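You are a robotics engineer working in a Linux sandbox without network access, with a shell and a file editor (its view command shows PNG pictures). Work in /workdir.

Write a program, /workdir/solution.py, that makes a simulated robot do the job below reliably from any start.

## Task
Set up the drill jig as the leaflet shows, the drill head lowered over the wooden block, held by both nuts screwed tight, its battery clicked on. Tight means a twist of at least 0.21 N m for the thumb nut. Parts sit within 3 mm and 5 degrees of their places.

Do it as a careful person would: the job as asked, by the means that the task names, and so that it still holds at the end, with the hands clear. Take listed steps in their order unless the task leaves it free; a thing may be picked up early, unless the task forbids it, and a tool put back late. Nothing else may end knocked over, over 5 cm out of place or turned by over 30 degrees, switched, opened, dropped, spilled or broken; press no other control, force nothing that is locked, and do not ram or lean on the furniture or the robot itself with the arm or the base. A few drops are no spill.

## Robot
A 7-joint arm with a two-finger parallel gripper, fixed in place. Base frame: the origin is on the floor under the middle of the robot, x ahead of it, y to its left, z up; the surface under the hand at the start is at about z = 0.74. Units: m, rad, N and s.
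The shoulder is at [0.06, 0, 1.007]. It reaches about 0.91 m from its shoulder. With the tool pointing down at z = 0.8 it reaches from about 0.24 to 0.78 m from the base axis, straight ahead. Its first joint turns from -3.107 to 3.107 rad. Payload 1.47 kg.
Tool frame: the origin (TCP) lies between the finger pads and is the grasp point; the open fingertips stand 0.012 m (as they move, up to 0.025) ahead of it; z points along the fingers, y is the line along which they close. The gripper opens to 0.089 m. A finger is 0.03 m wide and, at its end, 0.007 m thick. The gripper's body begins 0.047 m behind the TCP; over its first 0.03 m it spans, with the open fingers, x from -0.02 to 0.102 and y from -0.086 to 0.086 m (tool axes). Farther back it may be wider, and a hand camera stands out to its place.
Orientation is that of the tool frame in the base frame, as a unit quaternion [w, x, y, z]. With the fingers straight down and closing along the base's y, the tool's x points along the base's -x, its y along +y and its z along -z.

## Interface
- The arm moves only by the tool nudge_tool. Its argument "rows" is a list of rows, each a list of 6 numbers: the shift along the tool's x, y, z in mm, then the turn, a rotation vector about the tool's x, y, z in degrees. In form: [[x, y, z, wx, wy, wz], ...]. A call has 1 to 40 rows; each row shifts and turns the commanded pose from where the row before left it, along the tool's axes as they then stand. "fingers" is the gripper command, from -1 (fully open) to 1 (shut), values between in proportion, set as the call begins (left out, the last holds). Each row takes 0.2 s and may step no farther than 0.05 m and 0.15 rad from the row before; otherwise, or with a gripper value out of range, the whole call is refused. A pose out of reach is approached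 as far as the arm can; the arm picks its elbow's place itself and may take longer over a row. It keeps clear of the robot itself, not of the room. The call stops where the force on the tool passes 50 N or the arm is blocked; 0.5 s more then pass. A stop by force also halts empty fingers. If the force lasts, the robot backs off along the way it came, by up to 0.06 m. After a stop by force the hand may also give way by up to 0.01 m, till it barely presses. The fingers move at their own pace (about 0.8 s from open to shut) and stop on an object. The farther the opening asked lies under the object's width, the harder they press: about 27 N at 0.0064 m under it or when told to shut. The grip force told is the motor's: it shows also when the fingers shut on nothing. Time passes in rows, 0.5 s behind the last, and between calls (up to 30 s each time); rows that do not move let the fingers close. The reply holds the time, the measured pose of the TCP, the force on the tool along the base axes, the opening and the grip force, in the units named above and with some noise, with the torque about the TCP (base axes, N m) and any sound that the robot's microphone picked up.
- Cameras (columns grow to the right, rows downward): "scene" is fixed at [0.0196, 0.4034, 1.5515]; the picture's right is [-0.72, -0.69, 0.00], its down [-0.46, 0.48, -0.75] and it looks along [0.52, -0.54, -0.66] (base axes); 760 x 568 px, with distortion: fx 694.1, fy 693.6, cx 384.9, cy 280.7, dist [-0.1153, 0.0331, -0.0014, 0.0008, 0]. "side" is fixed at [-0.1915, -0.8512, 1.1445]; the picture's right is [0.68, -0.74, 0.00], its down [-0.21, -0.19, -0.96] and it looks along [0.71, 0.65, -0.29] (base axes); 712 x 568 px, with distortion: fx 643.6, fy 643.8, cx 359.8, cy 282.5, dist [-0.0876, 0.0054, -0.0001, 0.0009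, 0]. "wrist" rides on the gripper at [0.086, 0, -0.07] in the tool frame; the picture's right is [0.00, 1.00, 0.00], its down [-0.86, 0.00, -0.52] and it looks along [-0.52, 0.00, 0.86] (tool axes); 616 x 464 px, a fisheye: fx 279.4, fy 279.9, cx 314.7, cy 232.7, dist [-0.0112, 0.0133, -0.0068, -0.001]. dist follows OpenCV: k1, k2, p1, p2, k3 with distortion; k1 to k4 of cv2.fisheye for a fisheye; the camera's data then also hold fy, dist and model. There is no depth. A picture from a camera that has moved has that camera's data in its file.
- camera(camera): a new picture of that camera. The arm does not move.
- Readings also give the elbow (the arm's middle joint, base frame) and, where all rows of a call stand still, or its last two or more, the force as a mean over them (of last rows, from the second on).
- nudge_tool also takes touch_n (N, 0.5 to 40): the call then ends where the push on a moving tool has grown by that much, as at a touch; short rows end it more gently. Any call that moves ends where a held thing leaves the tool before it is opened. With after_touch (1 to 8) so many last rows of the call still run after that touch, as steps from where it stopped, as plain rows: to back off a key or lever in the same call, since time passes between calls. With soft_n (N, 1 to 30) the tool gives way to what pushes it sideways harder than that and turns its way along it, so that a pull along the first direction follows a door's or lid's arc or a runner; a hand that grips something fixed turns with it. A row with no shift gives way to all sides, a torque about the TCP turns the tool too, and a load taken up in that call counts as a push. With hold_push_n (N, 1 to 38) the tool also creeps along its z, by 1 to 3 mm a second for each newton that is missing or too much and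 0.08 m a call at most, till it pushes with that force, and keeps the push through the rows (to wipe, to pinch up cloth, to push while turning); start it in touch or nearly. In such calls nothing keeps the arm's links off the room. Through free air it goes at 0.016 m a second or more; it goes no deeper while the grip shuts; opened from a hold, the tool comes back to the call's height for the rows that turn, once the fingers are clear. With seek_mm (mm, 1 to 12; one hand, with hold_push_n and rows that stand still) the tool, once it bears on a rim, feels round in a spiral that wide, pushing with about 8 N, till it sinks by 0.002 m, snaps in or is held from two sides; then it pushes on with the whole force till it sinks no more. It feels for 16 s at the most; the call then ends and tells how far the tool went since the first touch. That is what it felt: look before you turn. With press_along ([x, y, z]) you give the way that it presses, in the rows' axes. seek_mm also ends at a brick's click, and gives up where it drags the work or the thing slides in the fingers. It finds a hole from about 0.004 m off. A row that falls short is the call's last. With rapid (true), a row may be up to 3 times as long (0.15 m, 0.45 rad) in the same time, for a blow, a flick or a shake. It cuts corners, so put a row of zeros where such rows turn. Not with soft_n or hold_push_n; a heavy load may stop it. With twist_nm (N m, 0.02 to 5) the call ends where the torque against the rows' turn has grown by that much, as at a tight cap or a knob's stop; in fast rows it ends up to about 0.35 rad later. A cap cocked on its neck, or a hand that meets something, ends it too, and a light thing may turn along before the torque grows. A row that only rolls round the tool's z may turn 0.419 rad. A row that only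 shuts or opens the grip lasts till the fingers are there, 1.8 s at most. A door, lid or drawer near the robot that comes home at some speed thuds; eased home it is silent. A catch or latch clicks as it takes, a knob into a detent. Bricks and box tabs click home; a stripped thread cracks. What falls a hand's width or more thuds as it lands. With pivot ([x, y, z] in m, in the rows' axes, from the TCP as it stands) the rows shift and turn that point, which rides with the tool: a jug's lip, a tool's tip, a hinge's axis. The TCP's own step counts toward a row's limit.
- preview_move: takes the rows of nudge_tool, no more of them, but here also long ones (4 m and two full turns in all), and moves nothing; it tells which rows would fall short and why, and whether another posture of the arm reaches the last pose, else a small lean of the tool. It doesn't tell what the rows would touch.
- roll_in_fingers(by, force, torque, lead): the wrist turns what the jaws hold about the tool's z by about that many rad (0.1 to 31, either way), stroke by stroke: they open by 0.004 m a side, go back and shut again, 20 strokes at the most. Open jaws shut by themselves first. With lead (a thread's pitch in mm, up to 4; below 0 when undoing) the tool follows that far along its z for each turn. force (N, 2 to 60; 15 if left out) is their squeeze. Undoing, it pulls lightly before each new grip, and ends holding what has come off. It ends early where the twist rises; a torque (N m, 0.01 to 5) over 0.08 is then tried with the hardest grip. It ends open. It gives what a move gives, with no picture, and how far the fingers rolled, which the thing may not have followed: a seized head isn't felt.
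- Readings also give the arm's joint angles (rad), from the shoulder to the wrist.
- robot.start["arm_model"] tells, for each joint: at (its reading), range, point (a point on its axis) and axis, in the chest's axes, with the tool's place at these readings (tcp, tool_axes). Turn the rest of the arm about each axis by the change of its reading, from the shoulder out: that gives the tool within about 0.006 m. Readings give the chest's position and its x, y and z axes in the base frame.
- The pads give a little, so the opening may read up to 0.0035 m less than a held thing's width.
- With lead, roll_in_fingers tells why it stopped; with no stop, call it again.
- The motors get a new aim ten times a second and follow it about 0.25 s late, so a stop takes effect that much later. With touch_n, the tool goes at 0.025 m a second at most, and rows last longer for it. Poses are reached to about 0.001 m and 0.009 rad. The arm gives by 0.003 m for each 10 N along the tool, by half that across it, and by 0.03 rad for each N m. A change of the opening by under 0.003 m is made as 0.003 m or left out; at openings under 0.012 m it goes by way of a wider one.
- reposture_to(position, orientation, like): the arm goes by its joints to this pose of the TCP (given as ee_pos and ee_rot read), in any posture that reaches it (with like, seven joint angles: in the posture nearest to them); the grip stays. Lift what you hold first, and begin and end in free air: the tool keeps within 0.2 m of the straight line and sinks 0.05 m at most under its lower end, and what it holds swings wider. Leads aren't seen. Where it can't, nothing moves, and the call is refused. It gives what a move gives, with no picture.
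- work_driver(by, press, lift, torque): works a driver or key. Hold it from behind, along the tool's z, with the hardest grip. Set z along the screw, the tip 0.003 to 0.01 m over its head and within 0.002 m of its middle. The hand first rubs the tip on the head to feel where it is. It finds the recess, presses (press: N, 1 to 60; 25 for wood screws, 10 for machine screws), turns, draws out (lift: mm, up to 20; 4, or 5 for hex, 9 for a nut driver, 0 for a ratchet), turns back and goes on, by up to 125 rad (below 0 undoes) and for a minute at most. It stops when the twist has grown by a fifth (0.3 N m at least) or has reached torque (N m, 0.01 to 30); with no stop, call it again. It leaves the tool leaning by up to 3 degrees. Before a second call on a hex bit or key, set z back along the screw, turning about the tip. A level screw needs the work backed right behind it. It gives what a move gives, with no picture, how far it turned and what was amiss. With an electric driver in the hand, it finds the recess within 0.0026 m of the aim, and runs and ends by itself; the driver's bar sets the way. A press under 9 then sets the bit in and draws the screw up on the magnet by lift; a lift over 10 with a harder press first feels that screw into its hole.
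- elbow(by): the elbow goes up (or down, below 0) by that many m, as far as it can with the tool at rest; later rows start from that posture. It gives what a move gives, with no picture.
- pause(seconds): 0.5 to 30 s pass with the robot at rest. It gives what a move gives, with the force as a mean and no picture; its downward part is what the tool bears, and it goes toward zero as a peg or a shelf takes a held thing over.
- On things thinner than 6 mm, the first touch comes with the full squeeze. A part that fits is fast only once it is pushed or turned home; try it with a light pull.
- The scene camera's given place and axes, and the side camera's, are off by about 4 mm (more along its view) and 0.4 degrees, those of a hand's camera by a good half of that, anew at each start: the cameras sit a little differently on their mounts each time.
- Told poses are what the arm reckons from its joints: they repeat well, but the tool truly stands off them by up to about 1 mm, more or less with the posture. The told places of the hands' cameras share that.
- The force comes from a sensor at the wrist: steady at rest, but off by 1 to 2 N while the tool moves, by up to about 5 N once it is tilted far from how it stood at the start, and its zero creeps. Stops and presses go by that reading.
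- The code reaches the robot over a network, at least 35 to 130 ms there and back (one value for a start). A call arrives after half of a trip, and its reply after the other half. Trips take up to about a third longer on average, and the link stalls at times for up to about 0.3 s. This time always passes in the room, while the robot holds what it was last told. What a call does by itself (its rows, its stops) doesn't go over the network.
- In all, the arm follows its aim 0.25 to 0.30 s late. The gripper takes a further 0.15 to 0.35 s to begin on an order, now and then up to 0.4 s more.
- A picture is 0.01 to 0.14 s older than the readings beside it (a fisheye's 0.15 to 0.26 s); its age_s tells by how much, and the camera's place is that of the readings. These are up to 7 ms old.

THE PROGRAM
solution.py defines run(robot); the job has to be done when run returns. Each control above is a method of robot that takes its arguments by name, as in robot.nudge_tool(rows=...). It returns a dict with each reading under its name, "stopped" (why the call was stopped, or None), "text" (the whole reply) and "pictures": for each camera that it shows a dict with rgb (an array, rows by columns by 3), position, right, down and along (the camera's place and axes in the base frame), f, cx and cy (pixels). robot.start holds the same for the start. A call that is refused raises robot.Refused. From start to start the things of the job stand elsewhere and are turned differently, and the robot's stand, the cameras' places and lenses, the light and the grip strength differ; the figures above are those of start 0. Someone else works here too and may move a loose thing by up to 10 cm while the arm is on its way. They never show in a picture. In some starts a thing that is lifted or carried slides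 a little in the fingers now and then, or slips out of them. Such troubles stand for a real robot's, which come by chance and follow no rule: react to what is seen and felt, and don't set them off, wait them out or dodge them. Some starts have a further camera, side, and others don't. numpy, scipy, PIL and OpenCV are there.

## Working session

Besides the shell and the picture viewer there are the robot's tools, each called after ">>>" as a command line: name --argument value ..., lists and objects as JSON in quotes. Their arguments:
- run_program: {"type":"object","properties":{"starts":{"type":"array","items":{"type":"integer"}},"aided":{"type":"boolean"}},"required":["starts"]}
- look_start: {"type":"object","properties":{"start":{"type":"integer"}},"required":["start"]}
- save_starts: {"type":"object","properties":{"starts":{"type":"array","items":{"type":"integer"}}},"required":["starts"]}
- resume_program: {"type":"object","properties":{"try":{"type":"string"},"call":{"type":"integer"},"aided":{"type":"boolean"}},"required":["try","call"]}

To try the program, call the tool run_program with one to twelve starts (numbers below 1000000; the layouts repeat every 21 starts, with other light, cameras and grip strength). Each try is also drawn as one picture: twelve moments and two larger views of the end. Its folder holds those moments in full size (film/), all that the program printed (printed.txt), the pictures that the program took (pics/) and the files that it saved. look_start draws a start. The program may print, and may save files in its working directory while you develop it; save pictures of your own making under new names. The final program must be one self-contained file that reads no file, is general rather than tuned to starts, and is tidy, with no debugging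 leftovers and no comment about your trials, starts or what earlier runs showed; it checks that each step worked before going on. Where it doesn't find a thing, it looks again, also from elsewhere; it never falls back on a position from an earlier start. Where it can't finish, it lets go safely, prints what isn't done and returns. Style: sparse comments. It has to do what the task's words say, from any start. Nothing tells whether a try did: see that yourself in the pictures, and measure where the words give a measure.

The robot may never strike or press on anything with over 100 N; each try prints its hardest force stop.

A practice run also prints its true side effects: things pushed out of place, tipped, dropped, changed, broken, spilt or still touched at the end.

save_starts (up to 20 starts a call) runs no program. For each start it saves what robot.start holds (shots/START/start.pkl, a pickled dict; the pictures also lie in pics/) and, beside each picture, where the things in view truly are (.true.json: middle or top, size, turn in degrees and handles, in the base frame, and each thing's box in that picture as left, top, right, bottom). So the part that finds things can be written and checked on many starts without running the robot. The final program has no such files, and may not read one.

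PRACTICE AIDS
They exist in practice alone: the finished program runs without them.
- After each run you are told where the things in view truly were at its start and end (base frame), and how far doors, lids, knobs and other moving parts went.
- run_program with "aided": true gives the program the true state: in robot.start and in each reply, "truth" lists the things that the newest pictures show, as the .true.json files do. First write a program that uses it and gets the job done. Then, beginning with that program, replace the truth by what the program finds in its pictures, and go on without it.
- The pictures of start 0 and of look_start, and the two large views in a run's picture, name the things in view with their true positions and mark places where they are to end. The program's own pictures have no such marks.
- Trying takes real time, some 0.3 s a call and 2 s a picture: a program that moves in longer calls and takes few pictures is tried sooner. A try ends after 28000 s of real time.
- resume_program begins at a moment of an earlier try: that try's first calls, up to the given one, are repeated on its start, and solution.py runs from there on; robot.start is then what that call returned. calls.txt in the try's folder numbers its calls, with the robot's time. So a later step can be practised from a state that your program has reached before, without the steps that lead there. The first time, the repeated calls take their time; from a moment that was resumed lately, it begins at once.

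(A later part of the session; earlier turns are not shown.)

```bash
cd /workdir; cat src/e_arm.py
```

```text
# ---------------------------------------------------------------- the arm

STILL = [0] * 6
DOWN = np.diag([1.0, -1, -1])


def line(A, B, speed=0.15, rate=35):
    """The poses from A to B, one for each row, at this speed (m/s) and rate (degrees/s)."""
    distance, degrees = gap(A, B)
    count = int(max(distance / speed, degrees / rate) / 0.2) + 1
    return [blend(A, B, s) for s in np.linspace(0, 1, count + 1)[1:]]


class Arm:
    """The robot's controls. T is the measured pose; aim is the commanded one, from which rows count."""

    def __init__(self, robot):
        self.robot, self.chain = robot, Chain(robot.start)
        self.note(robot.start)
        self.aim, self.opening = self.T, OPEN
        self.lens = Lens(robot.start["pictures"]["wrist"], self.T)

    def note(self, reply):
        self.reply, self.stopped = reply, reply.get("stopped") or ""
        self.T = pose(reply["ee_pos"], Rotation.from_quat(np.roll(reply["ee_rot"], -1)).as_matrix())
        self.q, self.width = np.array(reply["joint angles"]), reply["width"]
        self.touched = "as much as was asked" in self.stopped

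    def call(self, control, **arguments):
        try:
            self.note(getattr(self.robot, control)(**arguments))
        except self.robot.Refused as refusal:
            raise Trouble(f"the robot refused a move: {refusal}") from None
        if self.stopped:
            self.aim = self.T

    def follow(self, poses, **options):
        """Goes through the poses, one to a row; tells whether it got to the last without a touch."""
        for first in range(0, len(poses), 40):
            way = [self.aim] + poses[first:first + 40]
            steps = [inv(a) @ b for a, b in zip(way, way[1:])]
            rows = [[*(s[:3, 3] / MM), *np.degrees(rotvec(s[:3, :3]))] for s in steps]
            self.call("nudge_tool", rows=np.round(rows, 4).tolist(), **options)
            if self.touched:
                passed = [blend(a, b, s) for a, b in zip(way, way[1:]) for s in np.linspace(0, 1, 9)]
                self.aim = min(passed, key=lambda T: norm(T[:3, 3] - self.T[:3, 3]))
                return False
            if self.stopped:
                raise Trouble(self.stopped.split(";")[0])
            if "out of reach" in self.reply["text"] and gap(self.T, way[-1])[0] > 3 * MM:
                self.swing_to(self.T, self.q)
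                raise Trouble("the arm fell short of its aim")
            self.aim = way[-1]
        return True

    def move(self, target, speed=0.15, **options):
        return self.follow(line(self.aim, target, speed), **options)

    def feel(self, by, force, speed=0.008):
        """Moves up or down by so much; tells whether this force stopped it."""
        return not self.move(shifted(self.aim, by * Z), speed, touch_n=force)

    def seek(self):
        self.call("nudge_tool", rows=[STILL] * 4, hold_push_n=8, seek_mm=4, press_along=(-self.T[2, :3]).tolist())
        self.aim = self.T

    def swing_to(self, target, q, splits=3):
        """Goes by the joints to this posture, in shorter legs if the robot finds no way."""
        quaternion = np.roll(Rotation.from_matrix(target[:3, :3]).as_quat(), 1)
        try:
            self.call("reposture_to", position=target[:3, 3].tolist(), orientation=quaternion.tolist(), like=q.tolist())
        except Trouble:
            if not splits:
                raise
            halfway = (self.q + q) / 2
            self.swing_to(self.chain.forward(halfway[None])[0][0], halfway, splits - 1)
            self.swing_to(target, q, splits - 1)
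        if self.stopped:
            raise Trouble(self.stopped.split(";")[0])
        self.aim = target

    def set_opening(self, width):
        if width != self.opening:
            self.call("nudge_tool", rows=[STILL] * 2, fingers=float(np.clip(1 - 2 * width / OPEN, -1, 1)))
            self.opening = width

    def roll(self, by, **options):
        """Turns what stands between the fingers; gives how far they rolled."""
        self.call("roll_in_fingers", by=float(by), **options)
        self.aim, self.opening = self.T, self.width
        return self.reply["fingers rolled"]

    def rest(self):
        """Waits a moment; gives the upward force on the tool."""
        self.call("pause", seconds=0.5)
        return self.reply.get("mean force", self.reply["ft_force"])[2]

    def look(self):
        self.rest()
        picture = self.robot.camera(camera="wrist")["pictures"]["wrist"]
        return View(self.lens, picture, self.T[:3, 3], self.width)


# ---------------------------------------------------------------- room to move

@functools.cache
def hand_points(width_mm):
    """Test points on the hand, and the room that each needs."""
    parts = [(apply(T, piece.skin(pitch * MM)), need * MM) for piece, T, pitch, need in hand_pieces(width_mm * MM)]
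    return np.vstack([p for p, _ in parts]), np.hstack([np.full(len(p), need) for p, need in parts])


def carried(poses, points):
    return points @ poses[:, :3, :3].transpose(0, 2, 1) + poses[:, None, :3, 3]


def room(points, need, things, floor=-np.inf, far=0.03):
    """For each row of points, the least room to spare."""
    spare = np.minimum((points[..., 2] - floor - need).min(1), far)
    low, high = points.min(1), points.max(1)
    reach = far + np.max(need)
    for thing in things:
        near = norm(np.clip(thing.p, low, high) - thing.p) < thing.shape.radius + reach
        if near.any():
            spare[near] = np.minimum(spare[near], (thing.distance(points[near], reach) - need).min(1))
    return spare


def hand_room(poses, width, things, floor=-np.inf, stride=1):
    points, need = hand_points(round(width / MM))
    return room(carried(np.array(poses), points[::stride]), need[::stride], things, floor)


def tip_height(T, width):
    """How high the lowest corner of the fingertips is over the bench."""
    x, y, z, height = T[:, 2].T
    return height + z * fingertip(width) - np.abs(x) * 15.5 * MM - np.abs(y) * (width / 2 + 7 * MM) - BENCH


def part_room(poses, shape, things, floor=-np.inf):
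    return room(carried(np.array(poses), shape.skin[::2]), 0, things, floor)


# The forearm as balls: how far back from the wrist joint, how far aside along that joint's axis, radius (mm).
FOREARM = np.array([(0, 20, 44), (0, -20, 44), (0, -62, 46), (30, -60, 40), (60, -58, 40), (85, -45, 42), (110, -30, 43),
                    (60, 0, 42), (135, 0, 48), (165, 0, 48), (200, 0, 48), (240, 0, 52), (290, 0, 90)]) * MM


def link_room(chain, q, things):
    _, joints, axes = chain.forward(q)
    balls = joints[:, None, 5] - FOREARM[:, :1] * axes[:, None, 4] + FOREARM[:, 1:2] * axes[:, None, 5]
    return room(balls, FOREARM[:, 2] + 4 * MM, things, BENCH)


def postures(chain, T, things):
    """Joint angles for rows of tool poses, with the elbow swung aside if it must be, and which of them will do."""
    q, reached = chain.solve(T)
    free = link_room(chain, q, things) > 0
    for swivel, roll in itertools.product((0.4, -0.4, 0.9, -0.9), (0, 1, -1)):
        blocked = np.flatnonzero(reached & ~free)
        if not len(blocked):
            break
        other, fine = chain.solve(T[blocked], chain.upright_seed(T[blocked], swivel, roll))
        q[blocked], free[blocked] = other, fine & (link_room(chain, other, things) > 0)
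    return q, reached & free


def awkwardness(chain, q):
    """Grows as joints near their ends and as the arm stretches out or swings its elbow aside."""
    slack = np.minimum(q - chain.low, chain.high - q).min(1)
    return np.maximum(0.6 - slack, 0) * 2 + np.maximum(0.9 - q[:, 3], 0) * 2 + np.abs(q[:, 2]) + np.maximum(0.3 - np.abs(q[:, 5]), 0)


# ---------------------------------------------------------------- grasps

# Faces to pinch: closing axis, width, their span across that axis and along z, the depth worth having (mm).
FIT_GRIPS = {
    "pin": [(Y, 14, (0, 0), (-12, 20), 20)],
    "sleeve": [(Y, 21.6, (0, 0), (19, 49.5), 22)],
    "washer": [(Y, 23, (0, 0), (-2.5, 2.5), 4.6)],
    "nut": [(Y, 29.6, (0, 0), (-2.4, 8), 10.4)],
    "board": [(Y, 50, (-16, 16), (-6, 6), 11)],
    "block": [(Y, 50, (-16, 16), (-9, 9), 15)],
    "battery": [(Y, 42, (-19, 19), (-17, 17), 22), (X, 40, (-20, 20), (-17, 17), 22)],
    "head": [(X, 50, (-23, 23), (11, 67), 36)],
}
# Further faces, good only for setting a part down elsewhere, and for sliding the heavy head along the bench.
GRIPS = {
    "fit": {},
    "fetch": {"board": [(Y, 50, (s * 18, s * 50), (-6, 6), 11) for s in BOTH],
              "block": [(Y, 50, (s * 18, s * 50), (-9, 9), 15) for s in BOTH],
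              "sleeve": [(Y, 21.6, (0, 0), (-15, 15), 22)]},
    "slide": {"head": [(X, 28, (0, 0), (-20, -7), 20), (X, 18, (0, 0), (-36, -20), 20)]
              + [(Z, 18, (x - 14, x + 14), (-15, 15), 22) for x in (-78, -50, 50, 78)]},
}
STEEPEST = 68
SLIDING = (0.025, 12)


def face_points(face):
    """The middle between the two faces, points on each as counted from there, and how many make an ample grip."""
    axis, width, across, along, worth = face
    flat = lattice((min(across), along[0]), (max(across), along[1]), worth / 14).reshape(-1, 2)
    ample = np.sum((flat[:, 1] > along[1] - worth - 0.01) & (np.abs(flat[:, 0] - np.mean(across)) < 14.5))
    points = flat @ np.array([X, Y] if axis[2] else [np.cross(axis, Z), Z]) + 2 * axis[2] * Z
    return points.mean(0), np.array([points - points.mean(0) + s * width / 2 * axis for s in BOTH]), ample


def pinches(face, closing):
    """Tool poses that pinch the faces along this closing line, each with the pose once they lie flat, and its cost."""
    axis, width, _, _, worth = face
    middle, points, ample = face_points(face)
    upward = Y if axis[2] else Z
    askew = angle(axis, closing)
    pitches = np.arange(-180, 180, 7.5)
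    for pitch in pitches if askew else np.union1d(pitches, [-25, -20, -12, -10, -5, 5, 10, 12, 20, 25]):
        z = turn(axis, pitch) @ -upward
        square = np.stack([np.cross(axis, z), axis, z], 1)
        R = swing(axis, closing) @ square
        x, _, ahead = np.moveaxis(points @ R, -1, 0)
        for aside in (0, -6, 6, -11, 11):
            on_pad = np.abs(x - aside) < 14.5
            first = np.where(on_pad, ahead, 99).min(1).max()
            for share in (0.4, 0.55, 0.7, 0.82, 0.92, 1.0, 1.15, 1.3, 1.5):
                depth = first + worth * share
                held = np.sum(on_pad & (ahead < depth) & (ahead > depth - 40), 1).min() / ample
                if held > 0.3:
                    tcp = np.array([aside * MM, 0, depth * MM - fingertip(width * MM)])
                    cost = 3 * abs(1 - held) + abs(aside) / 10 + abs(share - 1.1) / 3 + askew / 10
                    yield pose(middle * MM + R @ tcp, R), pose(middle * MM + square @ tcp, square), cost


class Grasps:
    """All the ways to take a kind of part, in the part's frame; a family differs only by the part's symmetry."""

    def __init__(self, kind, purpose):
        rows = []
        for number, face in enumerate(FIT_GRIPS[kind] + GRIPS[purpose].get(kind, [])):
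            axis, width, _, _, worth = face
            across = [a for a in ([X] if kind in ROUND else np.eye(3)) if not a @ axis and purpose != "fit"]
            for closing in [axis] + [turn(a, s * by) @ axis for a in across for s in BOTH for by in (7, 14, 24) if by < 2.5 * worth]:
                rows += [(G, H, width * MM, cost + (number >= len(FIT_GRIPS[kind]))) for G, H, cost in pinches(face, closing)]
        spins = np.array([pose(R=turn(Z, s)) for s in range(0, 360, 10 if kind in ROUND else 180)])
        G, H, widths, costs = map(np.array, zip(*rows))
        self.approach, self.hold = ((spins @ poses[:, None]).reshape(-1, 4, 4) for poses in (G, H))
        self.across = self.hold[:, :3, 1]
        if kind in ROUND:
            self.hold = np.repeat(H, len(spins), 0)
        self.widths, self.costs, self.families = (np.repeat(a, len(spins)) for a in (widths, costs, np.arange(len(G))))


grasps = functools.lru_cache(4)(Grasps)


class Transfer:
    """A way to take a thing to a goal: the grasp, the openings before and after, and the arm's postures."""

    def __init__(self, approach, hold, width, opening, q, family):
        self.approach, self.hold, self.width = approach, hold, width
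        self.opening, self.q, self.family = opening, q, family
        self.purpose = self.path = self.goal = self.goal_q = self.release = None


def rising(T, height):
    return [shifted(T, h * Z) for h in np.linspace(0, height, int(height / 0.012) + 2)]


def batches(indices, size):
    return np.array_split(indices, len(indices) // size + 1) if len(indices) else []


class Planner:
    def __init__(self, chain, thing, others, failed):
        self.chain, self.thing, self.others, self.failed = chain, thing, others, failed

    def picks(self, purpose, goals, allowed=None):
        """Grasps that can be taken where the thing lies and may serve one of the goals, best first."""
        options = grasps(self.thing.kind, purpose)
        T, widths = self.thing.T @ options.approach, options.widths
        lean = angle(T[:, :3, 2], -Z)
        tipped = np.abs(T[:, 2, 1] - options.across @ self.thing.T[2, :3])
        spare = np.minimum(self.chain.spare_reach(T), self.chain.spare_reach(shifted(T, 0.04 * Z)))
        usable = (lean < STEEPEST) & (tip_height(T, widths) > 0.4 * MM) & (spare > 5 * MM) & (tipped < 0.27)
        if allowed:
            usable &= allowed(options.hold)
        lean_at_goal = np.full(len(T), 180.0)
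        for goal in goals[np.unique(goals[:, 2].round(3), axis=0, return_index=True)[1]]:
            ends = goal @ options.hold[usable]
            leans = np.where(tip_height(ends, widths[usable]) > 0, angle(ends[:, :3, 2], -Z), 180)
            lean_at_goal[usable] = np.minimum(lean_at_goal[usable], leans)
        usable &= lean_at_goal < STEEPEST
        lean += 2 * np.maximum(lean_at_goal - 40, 0)
        facing = angle(T[:, :2, 0], T[:, :2, 3] - self.chain.shoulder[:2])
        costs = options.costs + lean / 25 + 3 * tipped + (facing / 180) ** 3 * 0.3 + np.maximum(0.025 - spare, 0) * 60
        for F in self.failed:
            alike = np.abs(T[:, :3, 1] @ F[:3, 1]) * (T[:, :3, 2] @ F[:3, 2]).clip(0)
            costs += 2 * alike ** 8 * np.exp(-norm(T[:, :3, 3] - F[:3, 3]) / 0.02)
        for many in batches(np.flatnonzero(usable)[np.argsort(costs[usable])][:20000], 400):
            for width in np.unique(widths[many]):
                some = many[widths[many] == width]
                for few in batches(some[hand_room(T[some], width, self.others, BENCH, 17) > 0], 60):
                    for _, i, opening, q in sorted(self.free_picks(few, T, width), key=lambda f: f[0] + costs[f[1]]):
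                        yield Transfer(options.approach[i], options.hold[i], width, opening, q, options.families[i])

    def free_picks(self, batch, T, width):
        batch = batch[hand_room(T[batch], width, self.others, BENCH) > 0]
        for slack in np.minimum(np.array([16, 28, 40, 10, 6]) * MM, OPEN - width):
            if not len(batch):
                break
            spare = hand_room(T[batch], width + slack, self.others)
            fits = (spare > 0) & (hand_room(T[batch], width + slack, [], BENCH) > 0)
            fits &= hand_room(T[batch], width + slack, [self.thing]) > 1.5 * MM
            if fits.any():
                q, reached = postures(self.chain, T[batch[fits]], self.others)
                extra = awkwardness(self.chain, q) + np.maximum(1 - spare[fits] / 0.006, 0) + max(0.016 - slack, 0) * 60
                yield from ((e, i, width + slack, a) for e, i, a, ok in zip(extra, batch[fits], q, reached) if ok)
            batch = batch[~fits]

    def nips(self):
        """Shallow grasps for a thing that is barely in reach or hemmed in, best first."""
        faces = FIT_GRIPS[self.thing.kind] + GRIPS["fetch"].get(self.thing.kind, [])
        searches = [self.nip(*choice) for choice in itertools.product(faces, (0, 180), (-25, 25), (-0.5, 0.5))]
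        for rounds, keep in ((5, 6), (7, 3), (16, 3)):
            found = sorted(((*list(itertools.islice(s, rounds))[-1], s) for s in searches), key=lambda f: -f[0])[:keep]
            searches = [search for _, _, search in found]
        return [way for margin, way, _ in found if margin > 0]

    def nip(self, face, roll, aside, swivel):
        """Ever better grasps on these faces, each with the smallest of its margins (mm)."""
        thing, chain, (axis, width, _, _, worth) = self.thing, self.chain, face
        middle, points, _ = face_points(face)
        opening, tip = (width + 22) * MM, fingertip(width * MM) / MM
        rng = np.random.default_rng(len(self.failed))
        mean = np.array([heading(thing.p - chain.shoulder) + aside, 0, -42, 0, 0, -tip, swivel])
        scatter = np.diag([15, 10, 15, 10, 3, 6, 0.4]) ** 2
        while True:
            tries = rng.multivariate_normal(mean, scatter, 300)
            R = thing.T[:3, :3].T @ Rotation.from_euler("ZXY", tries[:, :3], degrees=True).as_matrix() @ DOWN @ turn(Z, roll)
            G = np.tile(np.eye(4), (len(R), 1, 1))
            G[:, :3, :3], G[:, :3, 3] = R, (middle + (R @ tries[:, 3:6, None])[..., 0]) * MM
            T = thing.T @ G
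            if thing.kind in ROUND:
                R = spin(np.radians(90 - heading(R[:, :, 1]))[:, None] * Z) @ R
            x, _, z = np.moveaxis(points @ R[:, None] - tries[:, None, None, 3:6], -1, 0)
            depth = np.minimum(15 - np.abs(x), tip - z).max(2).min(1) * min(1, 10 / worth)
            askew = 90 - np.abs(90 - angle(R[:, :, 1], axis))
            margins = np.min([depth - 2.2, chain.spare_reach(T) / MM - 3, (25 - askew) / 2, 9 - np.abs(tries[:, 4]),
                              STEEPEST - angle(T[:, :3, 2], -Z), 4 * (tip_height(T, width * MM) / MM - 1)], 0)
            best = np.argsort(-margins)[:150]
            q, reached = chain.solve(T[best], chain.upright_seed(T[best], tries[best, 6]))
            margins = np.min([margins[best], hand_room(T[best], opening, self.others, BENCH - 2 * MM) / MM,
                              hand_room(T[best], opening, [thing]) / MM - 1, link_room(chain, q, self.others) / MM,
                              12 - 10 * np.abs(q[:, 2])], 0) - 10 * ~reached
            order = np.argsort(-margins)[:25]
            i, steps = best[order[0]], tries[best[order]] - mean
            mean, scatter = mean + steps.mean(0), steps.T @ steps / len(steps) + 1e-4 * np.eye(7)
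            hold = G[i] @ pose(-tries[i, 4] * MM * Y)
            yield margins.max(), Transfer(G[i], hold, width * MM, opening, q[order[0]], (face[1:], roll, aside, swivel))

    def is_free(self, poses):
        """Whether the thing gets through these poses without pushing into its neighbours."""
        now = part_room([self.thing.T], self.thing.shape, self.others)[0]
        return part_room(poses, self.thing.shape, self.others).min() > min(now - MM, 2 * MM)

    def can_approach(self, way):
        above = rising(self.thing.T @ way.approach, 0.1)
        return hand_room(above, way.opening, self.others + [self.thing]).min() > 0

    def place(self, way, goals, lift, leeway=0.0):
        """Completes the transfer with the best of the goals that its hold can serve."""
        T = goals @ way.hold
        usable = (angle(T[:, :3, 2], -Z) < STEEPEST) & (self.chain.spare_reach(T) > 0.01 - leeway)
        if usable.any():
            usable[usable] = hand_room(T[usable], way.width, self.others, BENCH) > -leeway
        if not usable.any():
            return False
        goals, T = goals[usable], T[usable]
        q, reached = postures(self.chain, T, self.others)
        high, reached_high = self.chain.solve(shifted(T, lift * Z), q)
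        reached &= reached_high
        tight = np.maximum(1 - hand_room(shifted(T, 4 * MM * Z), way.width + 8 * MM, self.others) / 0.006, 0)
        costs = awkwardness(self.chain, q) + awkwardness(self.chain, high) + tight + np.abs(q[:, 6]) / 30
        for i in np.flatnonzero(reached)[np.argsort(costs[reached])][:8]:
            around = self.others + [Thing(self.thing.kind, goals[i])]
            for slack in (16 * MM, 8 * MM):
                if hand_room(rising(T[i], lift), way.width + slack, around).min() > -leeway:
                    way.goal, way.goal_q, way.release = goals[i], q[i], way.width + slack
                    return True
        return False

    def carry(self, purpose, goal_sets, lift, allowed=None):
        """A transfer through the air to a goal from the first set that will do."""
        hopeless = set()
        for way in self.nips if purpose == "nip" else self.picks(purpose, np.vstack(goal_sets), allowed):
            if way.family in hopeless or not self.can_approach(way):
                continue
            if not self.is_free(rising(self.thing.T @ way.approach @ inv(way.hold), 0.1)[purpose == "fit":]):
                continue
            if any(self.place(way, goals, lift) for goals in goal_sets):
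                way.purpose = purpose
                return way
            hopeless.add(way.family)
            if len(hopeless) > 120:
                break
        return None

    def can_slide(self, way, path):
        poses = np.array(path[::-2][::-1])
        width = min(way.opening, way.width + 0.012)
        if not self.is_free(poses @ inv(way.hold)) or hand_room(poses, width, self.others, stride=3).min() < 0:
            return False
        q, reached = self.chain.solve(poses, way.q)
        return reached.all() and link_room(self.chain, q, self.others).min() > 0

    def hardship(self, poses):
        """Grows as the thing lies farther out and nearer to its neighbours."""
        spots = carried(poses, self.thing.shape.body.centre[None])[:, 0]
        free = np.min([other.distance(spots + 0.03 * Z, 0.07) for other in self.others], 0)
        return np.maximum(norm(spots[:, :2] - self.chain.shoulder[:2]), 0.68) - free

    def slide(self):
        """A way to pull the thing along the bench, if need be round a corner, to where it lies nearer and more freely."""
        thing, best = self.thing, (np.inf, None)
        moves = np.array(list(itertools.product(range(0, 360, 20), (0.04, 0.08, 0.12, 0.16, 0.2), range(-60, 61, 20))))

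        def moved(T, bearing, far, yaw):
            return pose(T[:3, 3] + turn(Z, bearing) @ X * far, turn(Z, yaw) @ T[:3, :3])

        for way in itertools.islice(filter(self.can_approach, self.picks("slide", thing.T[None])), 0, 120, 3):
            T = thing.T @ way.approach
            ends = np.array([moved(T, *move) for move in moves])
            costs = self.hardship(ends @ inv(way.hold)) + np.abs(moves) @ [0, 0.05, 1e-4]
            good = (costs < min(best[0], self.hardship(thing.T[None])[0]) - 0.015) & (self.chain.spare_reach(ends) > 0.01)
            if not good.any() or not self.is_free([T @ inv(way.hold)]):
                continue
            corners = [T] + [moved(T, *move) for move in itertools.product(range(0, 360, 45), (0.03, 0.06), (0, -25, 25))]
            corners = [C for C in corners if self.can_slide(way, line(T, C, *SLIDING))]
            ranked = np.flatnonzero(good)[np.argsort(costs[good])]
            for i, C in itertools.product(itertools.islice((i for i in ranked if self.can_slide(way, [ends[i]])), 30), corners):
                path = line(T, C, *SLIDING) + line(C, ends[i], *SLIDING)
                if self.can_slide(way, path) and self.place(way, ends[i][None] @ inv(way.hold), 0.05):
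                    way.purpose, way.path, best = "slide", path, (costs[i], way)
                    break
        return best[1]

    def shove(self, purpose):
        """A way to get the thing out of a tight spot with the shut fingertips: to push it from behind, or drag it by its top."""
        thing, rng = self.thing, np.random.default_rng(len(self.failed))
        skin, middle = apply(thing.T, thing.shape.skin), apply(thing.T, thing.shape.body.centre)
        foot, tall = skin[:, 2].min(), np.ptp(skin[:, 2])
        spans = [(0, 360), (0.02, 0.1), (0.004, 0.02), (1.5 * MM, tall - 3 * MM), (0, 360), (0, STEEPEST), (0, 4)]
        bearing, far, behind, height, yaw, lean, roll = (rng.uniform(*span, 30000) for span in spans)
        ahead = spin(np.radians(bearing)[:, None] * Z) @ X
        tips = middle + ahead * ((ahead @ (skin - middle).T).min(1) - behind)[:, None]
        tips[:, 2] = foot + height
        if purpose == "drag":
            tips = skin[skin[:, 2] > foot + tall - MM].mean(0) + 2 * MM * (ahead + Z)
        T = np.tile(np.eye(4), (len(tips), 1, 1))
        T[:, :3, :3] = Rotation.from_euler("ZYZ", np.stack([yaw, lean, 90 * (roll // 1)], 1), degrees=True).as_matrix() @ DOWN
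        lowest = -np.sign(T[:, 2, :3].round(6)) * [15.5 * MM, 7 * MM, fingertip(0)]
        T[:, :3, 3] = tips - (T[:, :3, :3] @ lowest[..., None])[..., 0]
        ends = shifted(np.tile(thing.T, (len(T), 1, 1)), ahead * far[:, None])
        last = shifted(T, ahead * (far + 4 * MM)[:, None])
        endwise = thing.rolls * np.abs(ahead @ thing.T[:3, 2])
        costs = self.hardship(ends) + far / 10 + behind / 2 + lean / 4000 + np.abs(height - min(0.35 * tall, 0.009)) - endwise / 40
        for batch in batches(np.argsort(costs), 300):
            for poses, things in ((T, self.others + [thing]), (last, self.others)):
                batch = batch[hand_room(poses[batch], 0, things, BENCH, 11) > 0] if len(batch) else batch
            for i in (i for i in batch if self.is_free(line(thing.T, ends[i], *SLIDING))):
                if hand_room(rising(T[i], 0.1), 0, self.others + [thing]).min() < 0:
                    continue
                q, reached = postures(self.chain, T[i][None], self.others)
                way = Transfer(inv(thing.T) @ T[i], inv(ends[i]) @ last[i], 0, 0, q[0], None)
                way.purpose, way.path = purpose, line(thing.T @ way.hold, last[i], *SLIDING)
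                if reached[0] and self.can_slide(way, way.path) and hand_room(rising(last[i], 0.1), 0, self.others).min() > 0:
                    return way
        return None
```

```bash
cd /workdir; cat src/a_base.py src/b_shapes.py
```

```text
"""Sets up the spot drill jig: pins, waste board, block, sleeves, drill head, washers, nuts, battery."""
import functools
import itertools
import re

import cv2
import numpy as np
from scipy import ndimage
from scipy.spatial.transform import Rotation

MM = 1e-3
X, Y, Z = np.eye(3)
BENCH = 0.74
OPEN = 0.089


class Trouble(Exception):
    """A step did not work."""


# ---------------------------------------------------------------- geometry

def unit(v):
    v = np.asarray(v, float)
    return v / (np.linalg.norm(v, axis=-1, keepdims=True) + 1e-12)


def norm(v):
    return np.linalg.norm(v, axis=-1)


def turn(axis, degrees):
    return Rotation.from_rotvec(unit(axis) * np.radians(degrees)).as_matrix()


def rotvec(R):
    return Rotation.from_matrix(R).as_rotvec()


def spin(w):
    return Rotation.from_rotvec(w).as_matrix()


def angle(a, b):
    return np.degrees(np.arccos(np.clip(np.sum(unit(a) * unit(b), -1), -1, 1)))


def swing(a, b):
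    """The shortest turn that takes direction a to b."""
    axis = np.cross(a, b)
    if norm(axis) < 1e-9:
        axis = np.cross(a, X if abs(a[0]) < 0.9 else Y)
    return turn(axis, angle(a, b))


def pose(p=(0, 0, 0), R=None):
    T = np.eye(4)
    T[:3, 3] = p
    if R is not None:
        T[:3, :3] = R
    return T


def inv(T):
    return np.linalg.inv(T)


def apply(T, points):
    return np.asarray(points, float) @ T[:3, :3].T + T[:3, 3]


def shifted(T, by):
    T = T.copy()
    T[..., :3, 3] += by
    return T


def heading(v):
    return np.degrees(np.arctan2(v[..., 1], v[..., 0]))


def blend(A, B, s):
    w = rotvec(B[:3, :3] @ A[:3, :3].T)
    return pose(A[:3, 3] + s * (B[:3, 3] - A[:3, 3]), spin(w * s) @ A[:3, :3])


def gap(A, B):
    """Distance (m) and turn (degrees) between two poses."""
    return norm(A[:3, 3] - B[:3, 3]), np.degrees(norm(rotvec(A[:3, :3].T @ B[:3, :3])))


# ---------------------------------------------------------------- kinematics

class Chain:
    def __init__(self, start):
        m = start["arm_model"]
        chest = pose(start["chest position"], np.array(start["chest axes"]).T)
        self.at = np.array(m["at"])
        self.low, self.high = np.array(m["range"]).T
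        self.points = apply(chest, m["point"])
        self.axes = unit(np.array(m["axis"]) @ chest[:3, :3].T)
        self.tool = chest @ pose(m["tcp"], Rotation.from_matrix(np.array(m["tool_axes"]).T).as_matrix())
        self.shoulder = self.points[0]

    def forward(self, q):
        """Tool poses, joint points and joint axes for rows of joint angles."""
        n = len(q)
        R, t = np.tile(np.eye(3), (n, 1, 1)), np.zeros((n, 3))
        points, axes = [], []
        for p, a, by in zip(self.points, self.axes, (q - self.at).T):
            points.append(R @ p + t)
            axes.append(R @ a)
            K = np.cross(np.eye(3), a)
            R = R @ (np.eye(3) + np.sin(by)[:, None, None] * K + (1 - np.cos(by))[:, None, None] * (K @ K))
            t = points[-1] - R @ p
        T = np.tile(np.eye(4), (n, 1, 1))
        T[:, :3, :3], T[:, :3, 3] = R, t
        return T @ self.tool, np.stack(points, 1), np.stack(axes, 1)

    def upright_seed(self, T, swivel=0.0, roll=0.0):
        """An elbow-up posture that faces each pose."""
        bearing = np.radians(heading(T[:, :3, 3] - 0.25 * T[:, :3, 2] - self.shoulder))
        q = np.tile([0.0, 0.3, 0.0, 1.5, roll, 1.5, 0.0], (len(T), 1))
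        q[:, 0], q[:, 2] = bearing - swivel / 2, swivel
        R = self.forward(q)[0][:, :3, :3]
        half = unit(R[:, :, 2] + T[:, :3, 2])
        x = T[:, :3, 0] - 2 * half * np.sum(half * T[:, :3, 0], 1, keepdims=True)
        q[:, 6] = np.arctan2(np.sum(x * R[:, :, 1], 1), np.sum(x * R[:, :, 0], 1))
        return q

    def spare_reach(self, T):
        """Roughly how much farther out each pose could lie."""
        wrist = apply(inv(self.tool), self.points[5])
        to = (self.shoulder - T[:, :3, 3])[:, None] @ T[:, :3, :3]
        arm = norm(self.points[3] - self.shoulder) + norm(self.points[5] - self.points[3])
        return arm - np.hypot(norm(to[:, 0, :2]) - norm(wrist[:2]), to[:, 0, 2] - wrist[2])

    def solve(self, T, seed=None):
        """Joint angles for rows of tool poses, and which of them are reached."""
        low, high = self.low + 0.1, self.high - 0.1
        q = np.clip(self.upright_seed(T) if seed is None else np.broadcast_to(seed, (len(T), 7)), low, high)
        for _ in range(45):
            F, points, axes = self.forward(q)
            miss = np.hstack([T[:, :3, 3] - F[:, :3, 3],
                              0.2 * rotvec(T[:, :3, :3] @ F[:, :3, :3].transpose(0, 2, 1))])
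            if norm(miss).max() < 1e-4:
                break
            full = np.concatenate([np.cross(axes, F[:, None, :3, 3] - points), 0.2 * axes], 2)
            damping = (1e-5 + 0.02 * norm(miss))[:, None, None] * np.eye(6)
            free = np.tile([1, 1, 0.2, 1, 1, 1, 1], (len(q), 1))
            for _ in range(2):
                J = full * free[..., None]
                step = (J @ np.linalg.solve(J.transpose(0, 2, 1) @ J + damping, miss[..., None]))[..., 0] * free
                stuck = (q <= low) & (step < 0) | (q >= high) & (step > 0)
                free = np.where(stuck.any(1, keepdims=True), ~stuck, free)
            q = np.clip(q + step / np.maximum(1, np.abs(step).max(1, keepdims=True) / 0.4), low, high)
        return q, (norm(miss) < 5e-4) & (np.abs(q[:, 2]) < 1.3)


# ---------------------------------------------------------------- shapes (sizes given in mm)

def spread(length, pitch):
    n = int(length / pitch + 1.37)
    return (np.arange(n) + 0.5) / n


def circle(centre, radius, pitch):
    a = 2 * np.pi * spread(max(2 * np.pi * radius, 10 * pitch), pitch)
    out = np.stack([np.cos(a), np.sin(a), 0 * a], 1)
    return centre + radius * out, np.cross(Z, out)


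def lattice(low, high, pitch):
    ticks = [np.linspace(a, b, int(np.ceil((b - a) / pitch)) + 1) for a, b in zip(low, high)]
    return np.stack(np.meshgrid(*ticks, indexing="ij"), -1)


class Box:
    def __init__(self, x, y, z, colour=None):
        spans = np.array([(-s / 2, s / 2) if np.isscalar(s) else sorted(s) for s in (x, y, z)]) * MM
        self.centre, self.half, self.colour = spans.mean(1), np.ptp(spans, axis=1) / 2, colour

    def distance(self, p):
        d = np.abs(p - self.centre) - self.half
        return norm(np.maximum(d, 0)) + np.minimum(d.max(-1), 0)

    def hit(self, eye, rays, shrink=0.0):
        """Where along each ray it is entered; inf for a miss."""
        rays = np.where(np.abs(rays) < 1e-9, 1e-9, rays)
        mid, reach = (self.centre - eye) / rays, np.maximum(self.half - shrink, 0) / np.abs(rays)
        near, far = (mid - reach).max(-1), (mid + reach).min(-1)
        return np.where((near < far) & (far > 0), near, np.inf)

    def edges(self, eye, pitch):
        for k, a, b in itertools.product(range(3), (-1, 1), (-1, 1)):
            s = spread(2 * self.half[k], pitch)
            corner = np.roll(np.stack([2 * s - 1, a + 0 * s, b + 0 * s], 1), k, 1)
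            yield self.centre + corner * self.half, np.tile(np.eye(3)[k], (len(s), 1))

    def skin(self, pitch):
        p = lattice(-self.half, self.half, pitch).reshape(-1, 3)
        return p[(np.abs(p) > self.half - 1e-6).any(1)] + self.centre


class Rod:
    """A round piece along z; a pair of diameters makes it a cone."""

    def __init__(self, diameter, z, colour=None, x=0, y=0):
        self.ends = np.broadcast_to(diameter, 2) * MM / 2
        self.centre, self.colour = np.array([x, y, np.mean(z)]) * MM, colour
        self.half = np.array([self.ends.mean(), self.ends.mean(), (z[1] - z[0]) * MM / 2])

    def distance(self, p):
        p = p - self.centre
        d = np.stack([norm(p[..., :2]) - self.half[0], np.abs(p[..., 2]) - self.half[2]], -1)
        return norm(np.maximum(d, 0)) + np.minimum(d.max(-1), 0)

    def hit(self, eye, rays, shrink=0.0):
        rays = np.where(np.abs(rays) < 1e-9, 1e-9, rays)
        to = self.centre - eye
        flat = np.sum(rays[..., :2] ** 2, -1)
        mid = rays[..., :2] @ to[:2] / flat
        chord = np.sqrt(np.maximum(mid ** 2 - (to[:2] @ to[:2] - (self.ends.min() - shrink) ** 2) / flat, 0))
        level, reach = to[2] / rays[..., 2], (self.half[2] - shrink) / np.abs(rays[..., 2])
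        near, far = np.maximum(mid - chord, level - reach), np.minimum(mid + chord, level + reach)
        return np.where((near < far) & (far > 0), near, np.inf)

    def edges(self, eye, pitch):
        for radius, sign in zip(self.ends, (-1, 1)):
            yield circle(self.centre + sign * self.half[2] * Z, radius, pitch)
        to = eye - self.centre
        s = spread(2 * self.half[2], pitch)[:, None]
        if norm(to[:2]) > 1.2 * self.half[0]:
            for sign in (-1, 1):
                a = np.arctan2(to[1], to[0]) + sign * np.arccos(self.half[0] / norm(to[:2]))
                out = np.array([np.cos(a), np.sin(a), 0])
                foot, top = self.ends[0] * out - self.half[2] * Z, self.ends[1] * out + self.half[2] * Z
                yield self.centre + foot + s * (top - foot), np.tile(unit(top - foot), (len(s), 1))

    def skin(self, pitch):
        levels = np.linspace(0, 1, int(np.ceil(2 * self.half[2] / pitch)) + 1)
        rings = [(s, np.interp(s, (0, 1), self.ends)) for s in levels]
        rings += [(s, r) for s in (0, 1) for r in np.arange(self.ends[s] - pitch, 0, -pitch)]
        return np.vstack([circle(self.centre + (2 * s - 1) * self.half[2] * Z, r, pitch)[0] for s, r in rings])


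class Shape:
    """Solid pieces, and the mouths of holes as (x, y, z, diameter)."""

    def __init__(self, pieces, mouths=()):
        self.pieces, self.mouths = pieces, np.array(mouths) * MM
        self.low = np.min([p.centre - p.half for p in pieces], 0)
        self.high = np.max([p.centre + p.half for p in pieces], 0)
        self.radius = norm(np.maximum(-self.low, self.high))
        self.body = max(pieces, key=lambda piece: piece.half.prod())
        self.colours = sorted({p.colour for p in pieces if p.colour})
        self.skin = np.vstack([p.skin(np.clip(self.radius / 10, 3 * MM, 8 * MM)) for p in pieces])

    def distance(self, p):
        return np.min([piece.distance(p) for piece in self.pieces], 0)

    def hit(self, eye, rays, shrink=0.0):
        return np.min([piece.hit(eye, rays, shrink) for piece in self.pieces], 0)

    def edges(self, eye, pitch):
        lines = [e for piece in self.pieces for e in piece.edges(eye, pitch)]
        lines += [circle(m[:3], m[3] / 2, pitch) for m in self.mouths]
        return np.vstack([p for p, _ in lines]), np.vstack([t for _, t in lines])


BOTH = (-1, 1)
POST, POST_TOP, PLATE = 78, 139.1, 16
PIN_HOLES = [(s * 35, -33) for s in BOTH]
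LEAN = pose([0, -0.0965, 0], turn(X, 60.7))

SHAPES = {
    "jig": Shape(
        [Box(229.8, 129.8, (-PLATE, -0.4), "grey")]
        + [piece for s in BOTH for piece in (
            Rod(11.8, (-0.4, 113.6), "grey", s * POST), Rod(7.6, (113.6, POST_TOP), "grey", s * POST),
            Box((s * 26.1, s * 63.9), (26.1, 37.9), (-0.4, 25.4), "grey"),
            Box((s * 56.1, s * 63.9), (-11.9, 26.1), (-0.4, 25.4), "grey"))],
        [(x, y, -0.4, 8) for x, y in PIN_HOLES]),
    "stand": Shape([Box(200, 50, (0, 8), "blue")] + [Rod(22, (8, 80), "blue", s * POST) for s in BOTH]
                   + [Rod(8, (80, 91), "grey", s * POST) for s in BOTH]),
    "tray": Shape([Box(200, 44, (0, 8), "blue")] + [Box((x - 6, x + 6), 16, (8, 16), "blue") for x in (-75, -25)]),
    "sleeve rack": Shape([Box(110, 46, (0, 8), "blue")]),
    "pin rack": Shape([Box(90, 40, (0, 18), "blue")]),
    "leaflet": Shape([Box(420, (0, 303), (-2, 0), "grey")]),
    "pin": Shape([Rod(7, (-24, -12), "brass"), Rod(13.8, (-12, 20), "brass"), Rod((13.8, 9), (20, 24), "brass")]),
    "board": Shape([Box(110, 50, 12, "brown")]),
    "block": Shape([Box(110, 50, 18, "wood")]),
    "sleeve": Shape([Rod(21.6, (-49.5, 49.5), "red")], [(0, 0, s * 49.5, 13.4) for s in BOTH]),
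    "head": Shape(
        [Box(188, 30, (-7, 11), "grey"), Box(48.7, 46, (11, 66.6), "grey"), Rod(27.7, (-20, -7), "grey"),
         Rod(17.2, (-36.5, -20), "grey"), Rod(5, (-72, -36.5), "grey")]
        + [Box((s * 21.2, s * 24.4), 36, (66.6, 72), "grey") for s in BOTH],
        [(s * POST, 0, z, 13) for s in BOTH for z in (-7, 11)]),
    "washer": Shape([Rod(23, (-2.5, 2.5), "grey")], [(0, 0, s * 2.5, 9) for s in BOTH]),
    "nut": Shape([Rod(28.7, (-2.4, 8), "brass"), Rod(17, (-8, -2.4), "brass")], [(0, 0, s * 8, 8) for s in BOTH]),
    "battery": Shape([Box(38.7, 40.4, (-16.7, 5.6), "orange"), Box(38.7, 40.8, (5.6, 16.6), "grey")]),
}
RACKS = ("stand", "tray", "sleeve rack", "pin rack")
PARTS = {"sleeve": 2, "block": 1, "board": 1, "battery": 1, "head": 1, "nut": 2, "pin": 2, "washer": 2}
ROUND, WOOD = ("pin", "sleeve", "washer", "nut"), ("board", "block")


class Thing:
    def __init__(self, kind, T):
        self.kind, self.shape, self.T = kind, SHAPES[kind], T
        self.fitted = False

    @property
    def p(self):
        return self.T[:3, 3]

    @property
    def rolls(self):
        return self.kind in ROUND and abs(self.T[2, 2]) < 0.5

    def local(self, points):
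        return (points - self.p) @ self.T[:3, :3]

    def distance(self, points, far=0.03):
        """Signed distance of the points, capped at far."""
        p = self.local(points)
        near = ((p > self.shape.low - far) & (p < self.shape.high + far)).all(-1)
        out = np.full(p.shape[:-1], far)
        if near.any():
            out[near] = np.minimum(self.shape.distance(p[near]), far)
        return out

    def hides(self, eye, points, shrink=0.0):
        eye, rays = self.local(eye), (points - eye) @ self.T[:3, :3]
        near = norm(np.cross(unit(rays), eye)) < self.shape.radius + 0.005
        out = np.zeros(near.shape, bool)
        if near.any():
            out[near] = self.shape.hit(eye, rays[near], shrink) < 1
        return out


def fingertip(width):
    """How far the fingertips stand ahead of the TCP at this opening."""
    return np.sqrt(0.055 ** 2 - (width / 2 - 0.009) ** 2) - 0.030


def hand_pieces(width):
    """The hand as (piece, pose in the tool frame, spacing of test points, room it needs)."""
    half, tip = width / 2 / MM, fingertip(width) / MM
    knee, knee_z = np.interp(half, (0, 22, 44.5), (54, 72, 87)), np.interp(half, (0, 22, 44.5), (-44, -50, -68))
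    here, pieces = pose(), []
    for s in BOTH:
        pieces += [
            (Box(31, (s * half, s * (half + 7)), (tip - 42, tip)), here, 3.5, 0.5),
            (Box(20, (s * (half + 7), s * (half + 13.5)), (tip - 45, tip - 10)), here, 5, 1.5),
            (Box(29, (s * (half + 3), s * (half + 20)), (tip - 62, tip - 41)), here, 7, 3),
            (Box(22, (s * (half + 20), s * (half + 36)), (tip - 72, tip - 52)), here, 7, 3),
            (Box(14, (s * 45, s * knee), (knee_z - 16, knee_z + 12)), here, 8, 3)]
    for k in range(3):
        z = (-72 - 26 * k, -46 - 26 * k)
        pieces += [(Box((-23 - 5 * k, 33 + 2 * k), 92 - 15 * k, z), here, 10, 3.5), (Box((-17, 23), 102 - 6 * k, z), here, 10, 3.5)]
    return pieces + [
        (Box((-57, -32), 34, (-118, -81)), here, 6, 4),
        (Box(27, 25, 25), pose([0.092, 0, -0.0823], turn(Y, -31.2)), 4.5, 3),
        (Box(58, 10, 10), pose([0.060, 0, -0.1075], turn(Y, -31.2)), 4, 3),
        (Box(20, (38, 54), (-175, -155)), here, 10, 4),
        (Rod(84, (-295, -124)), here, 14, 6)]
```

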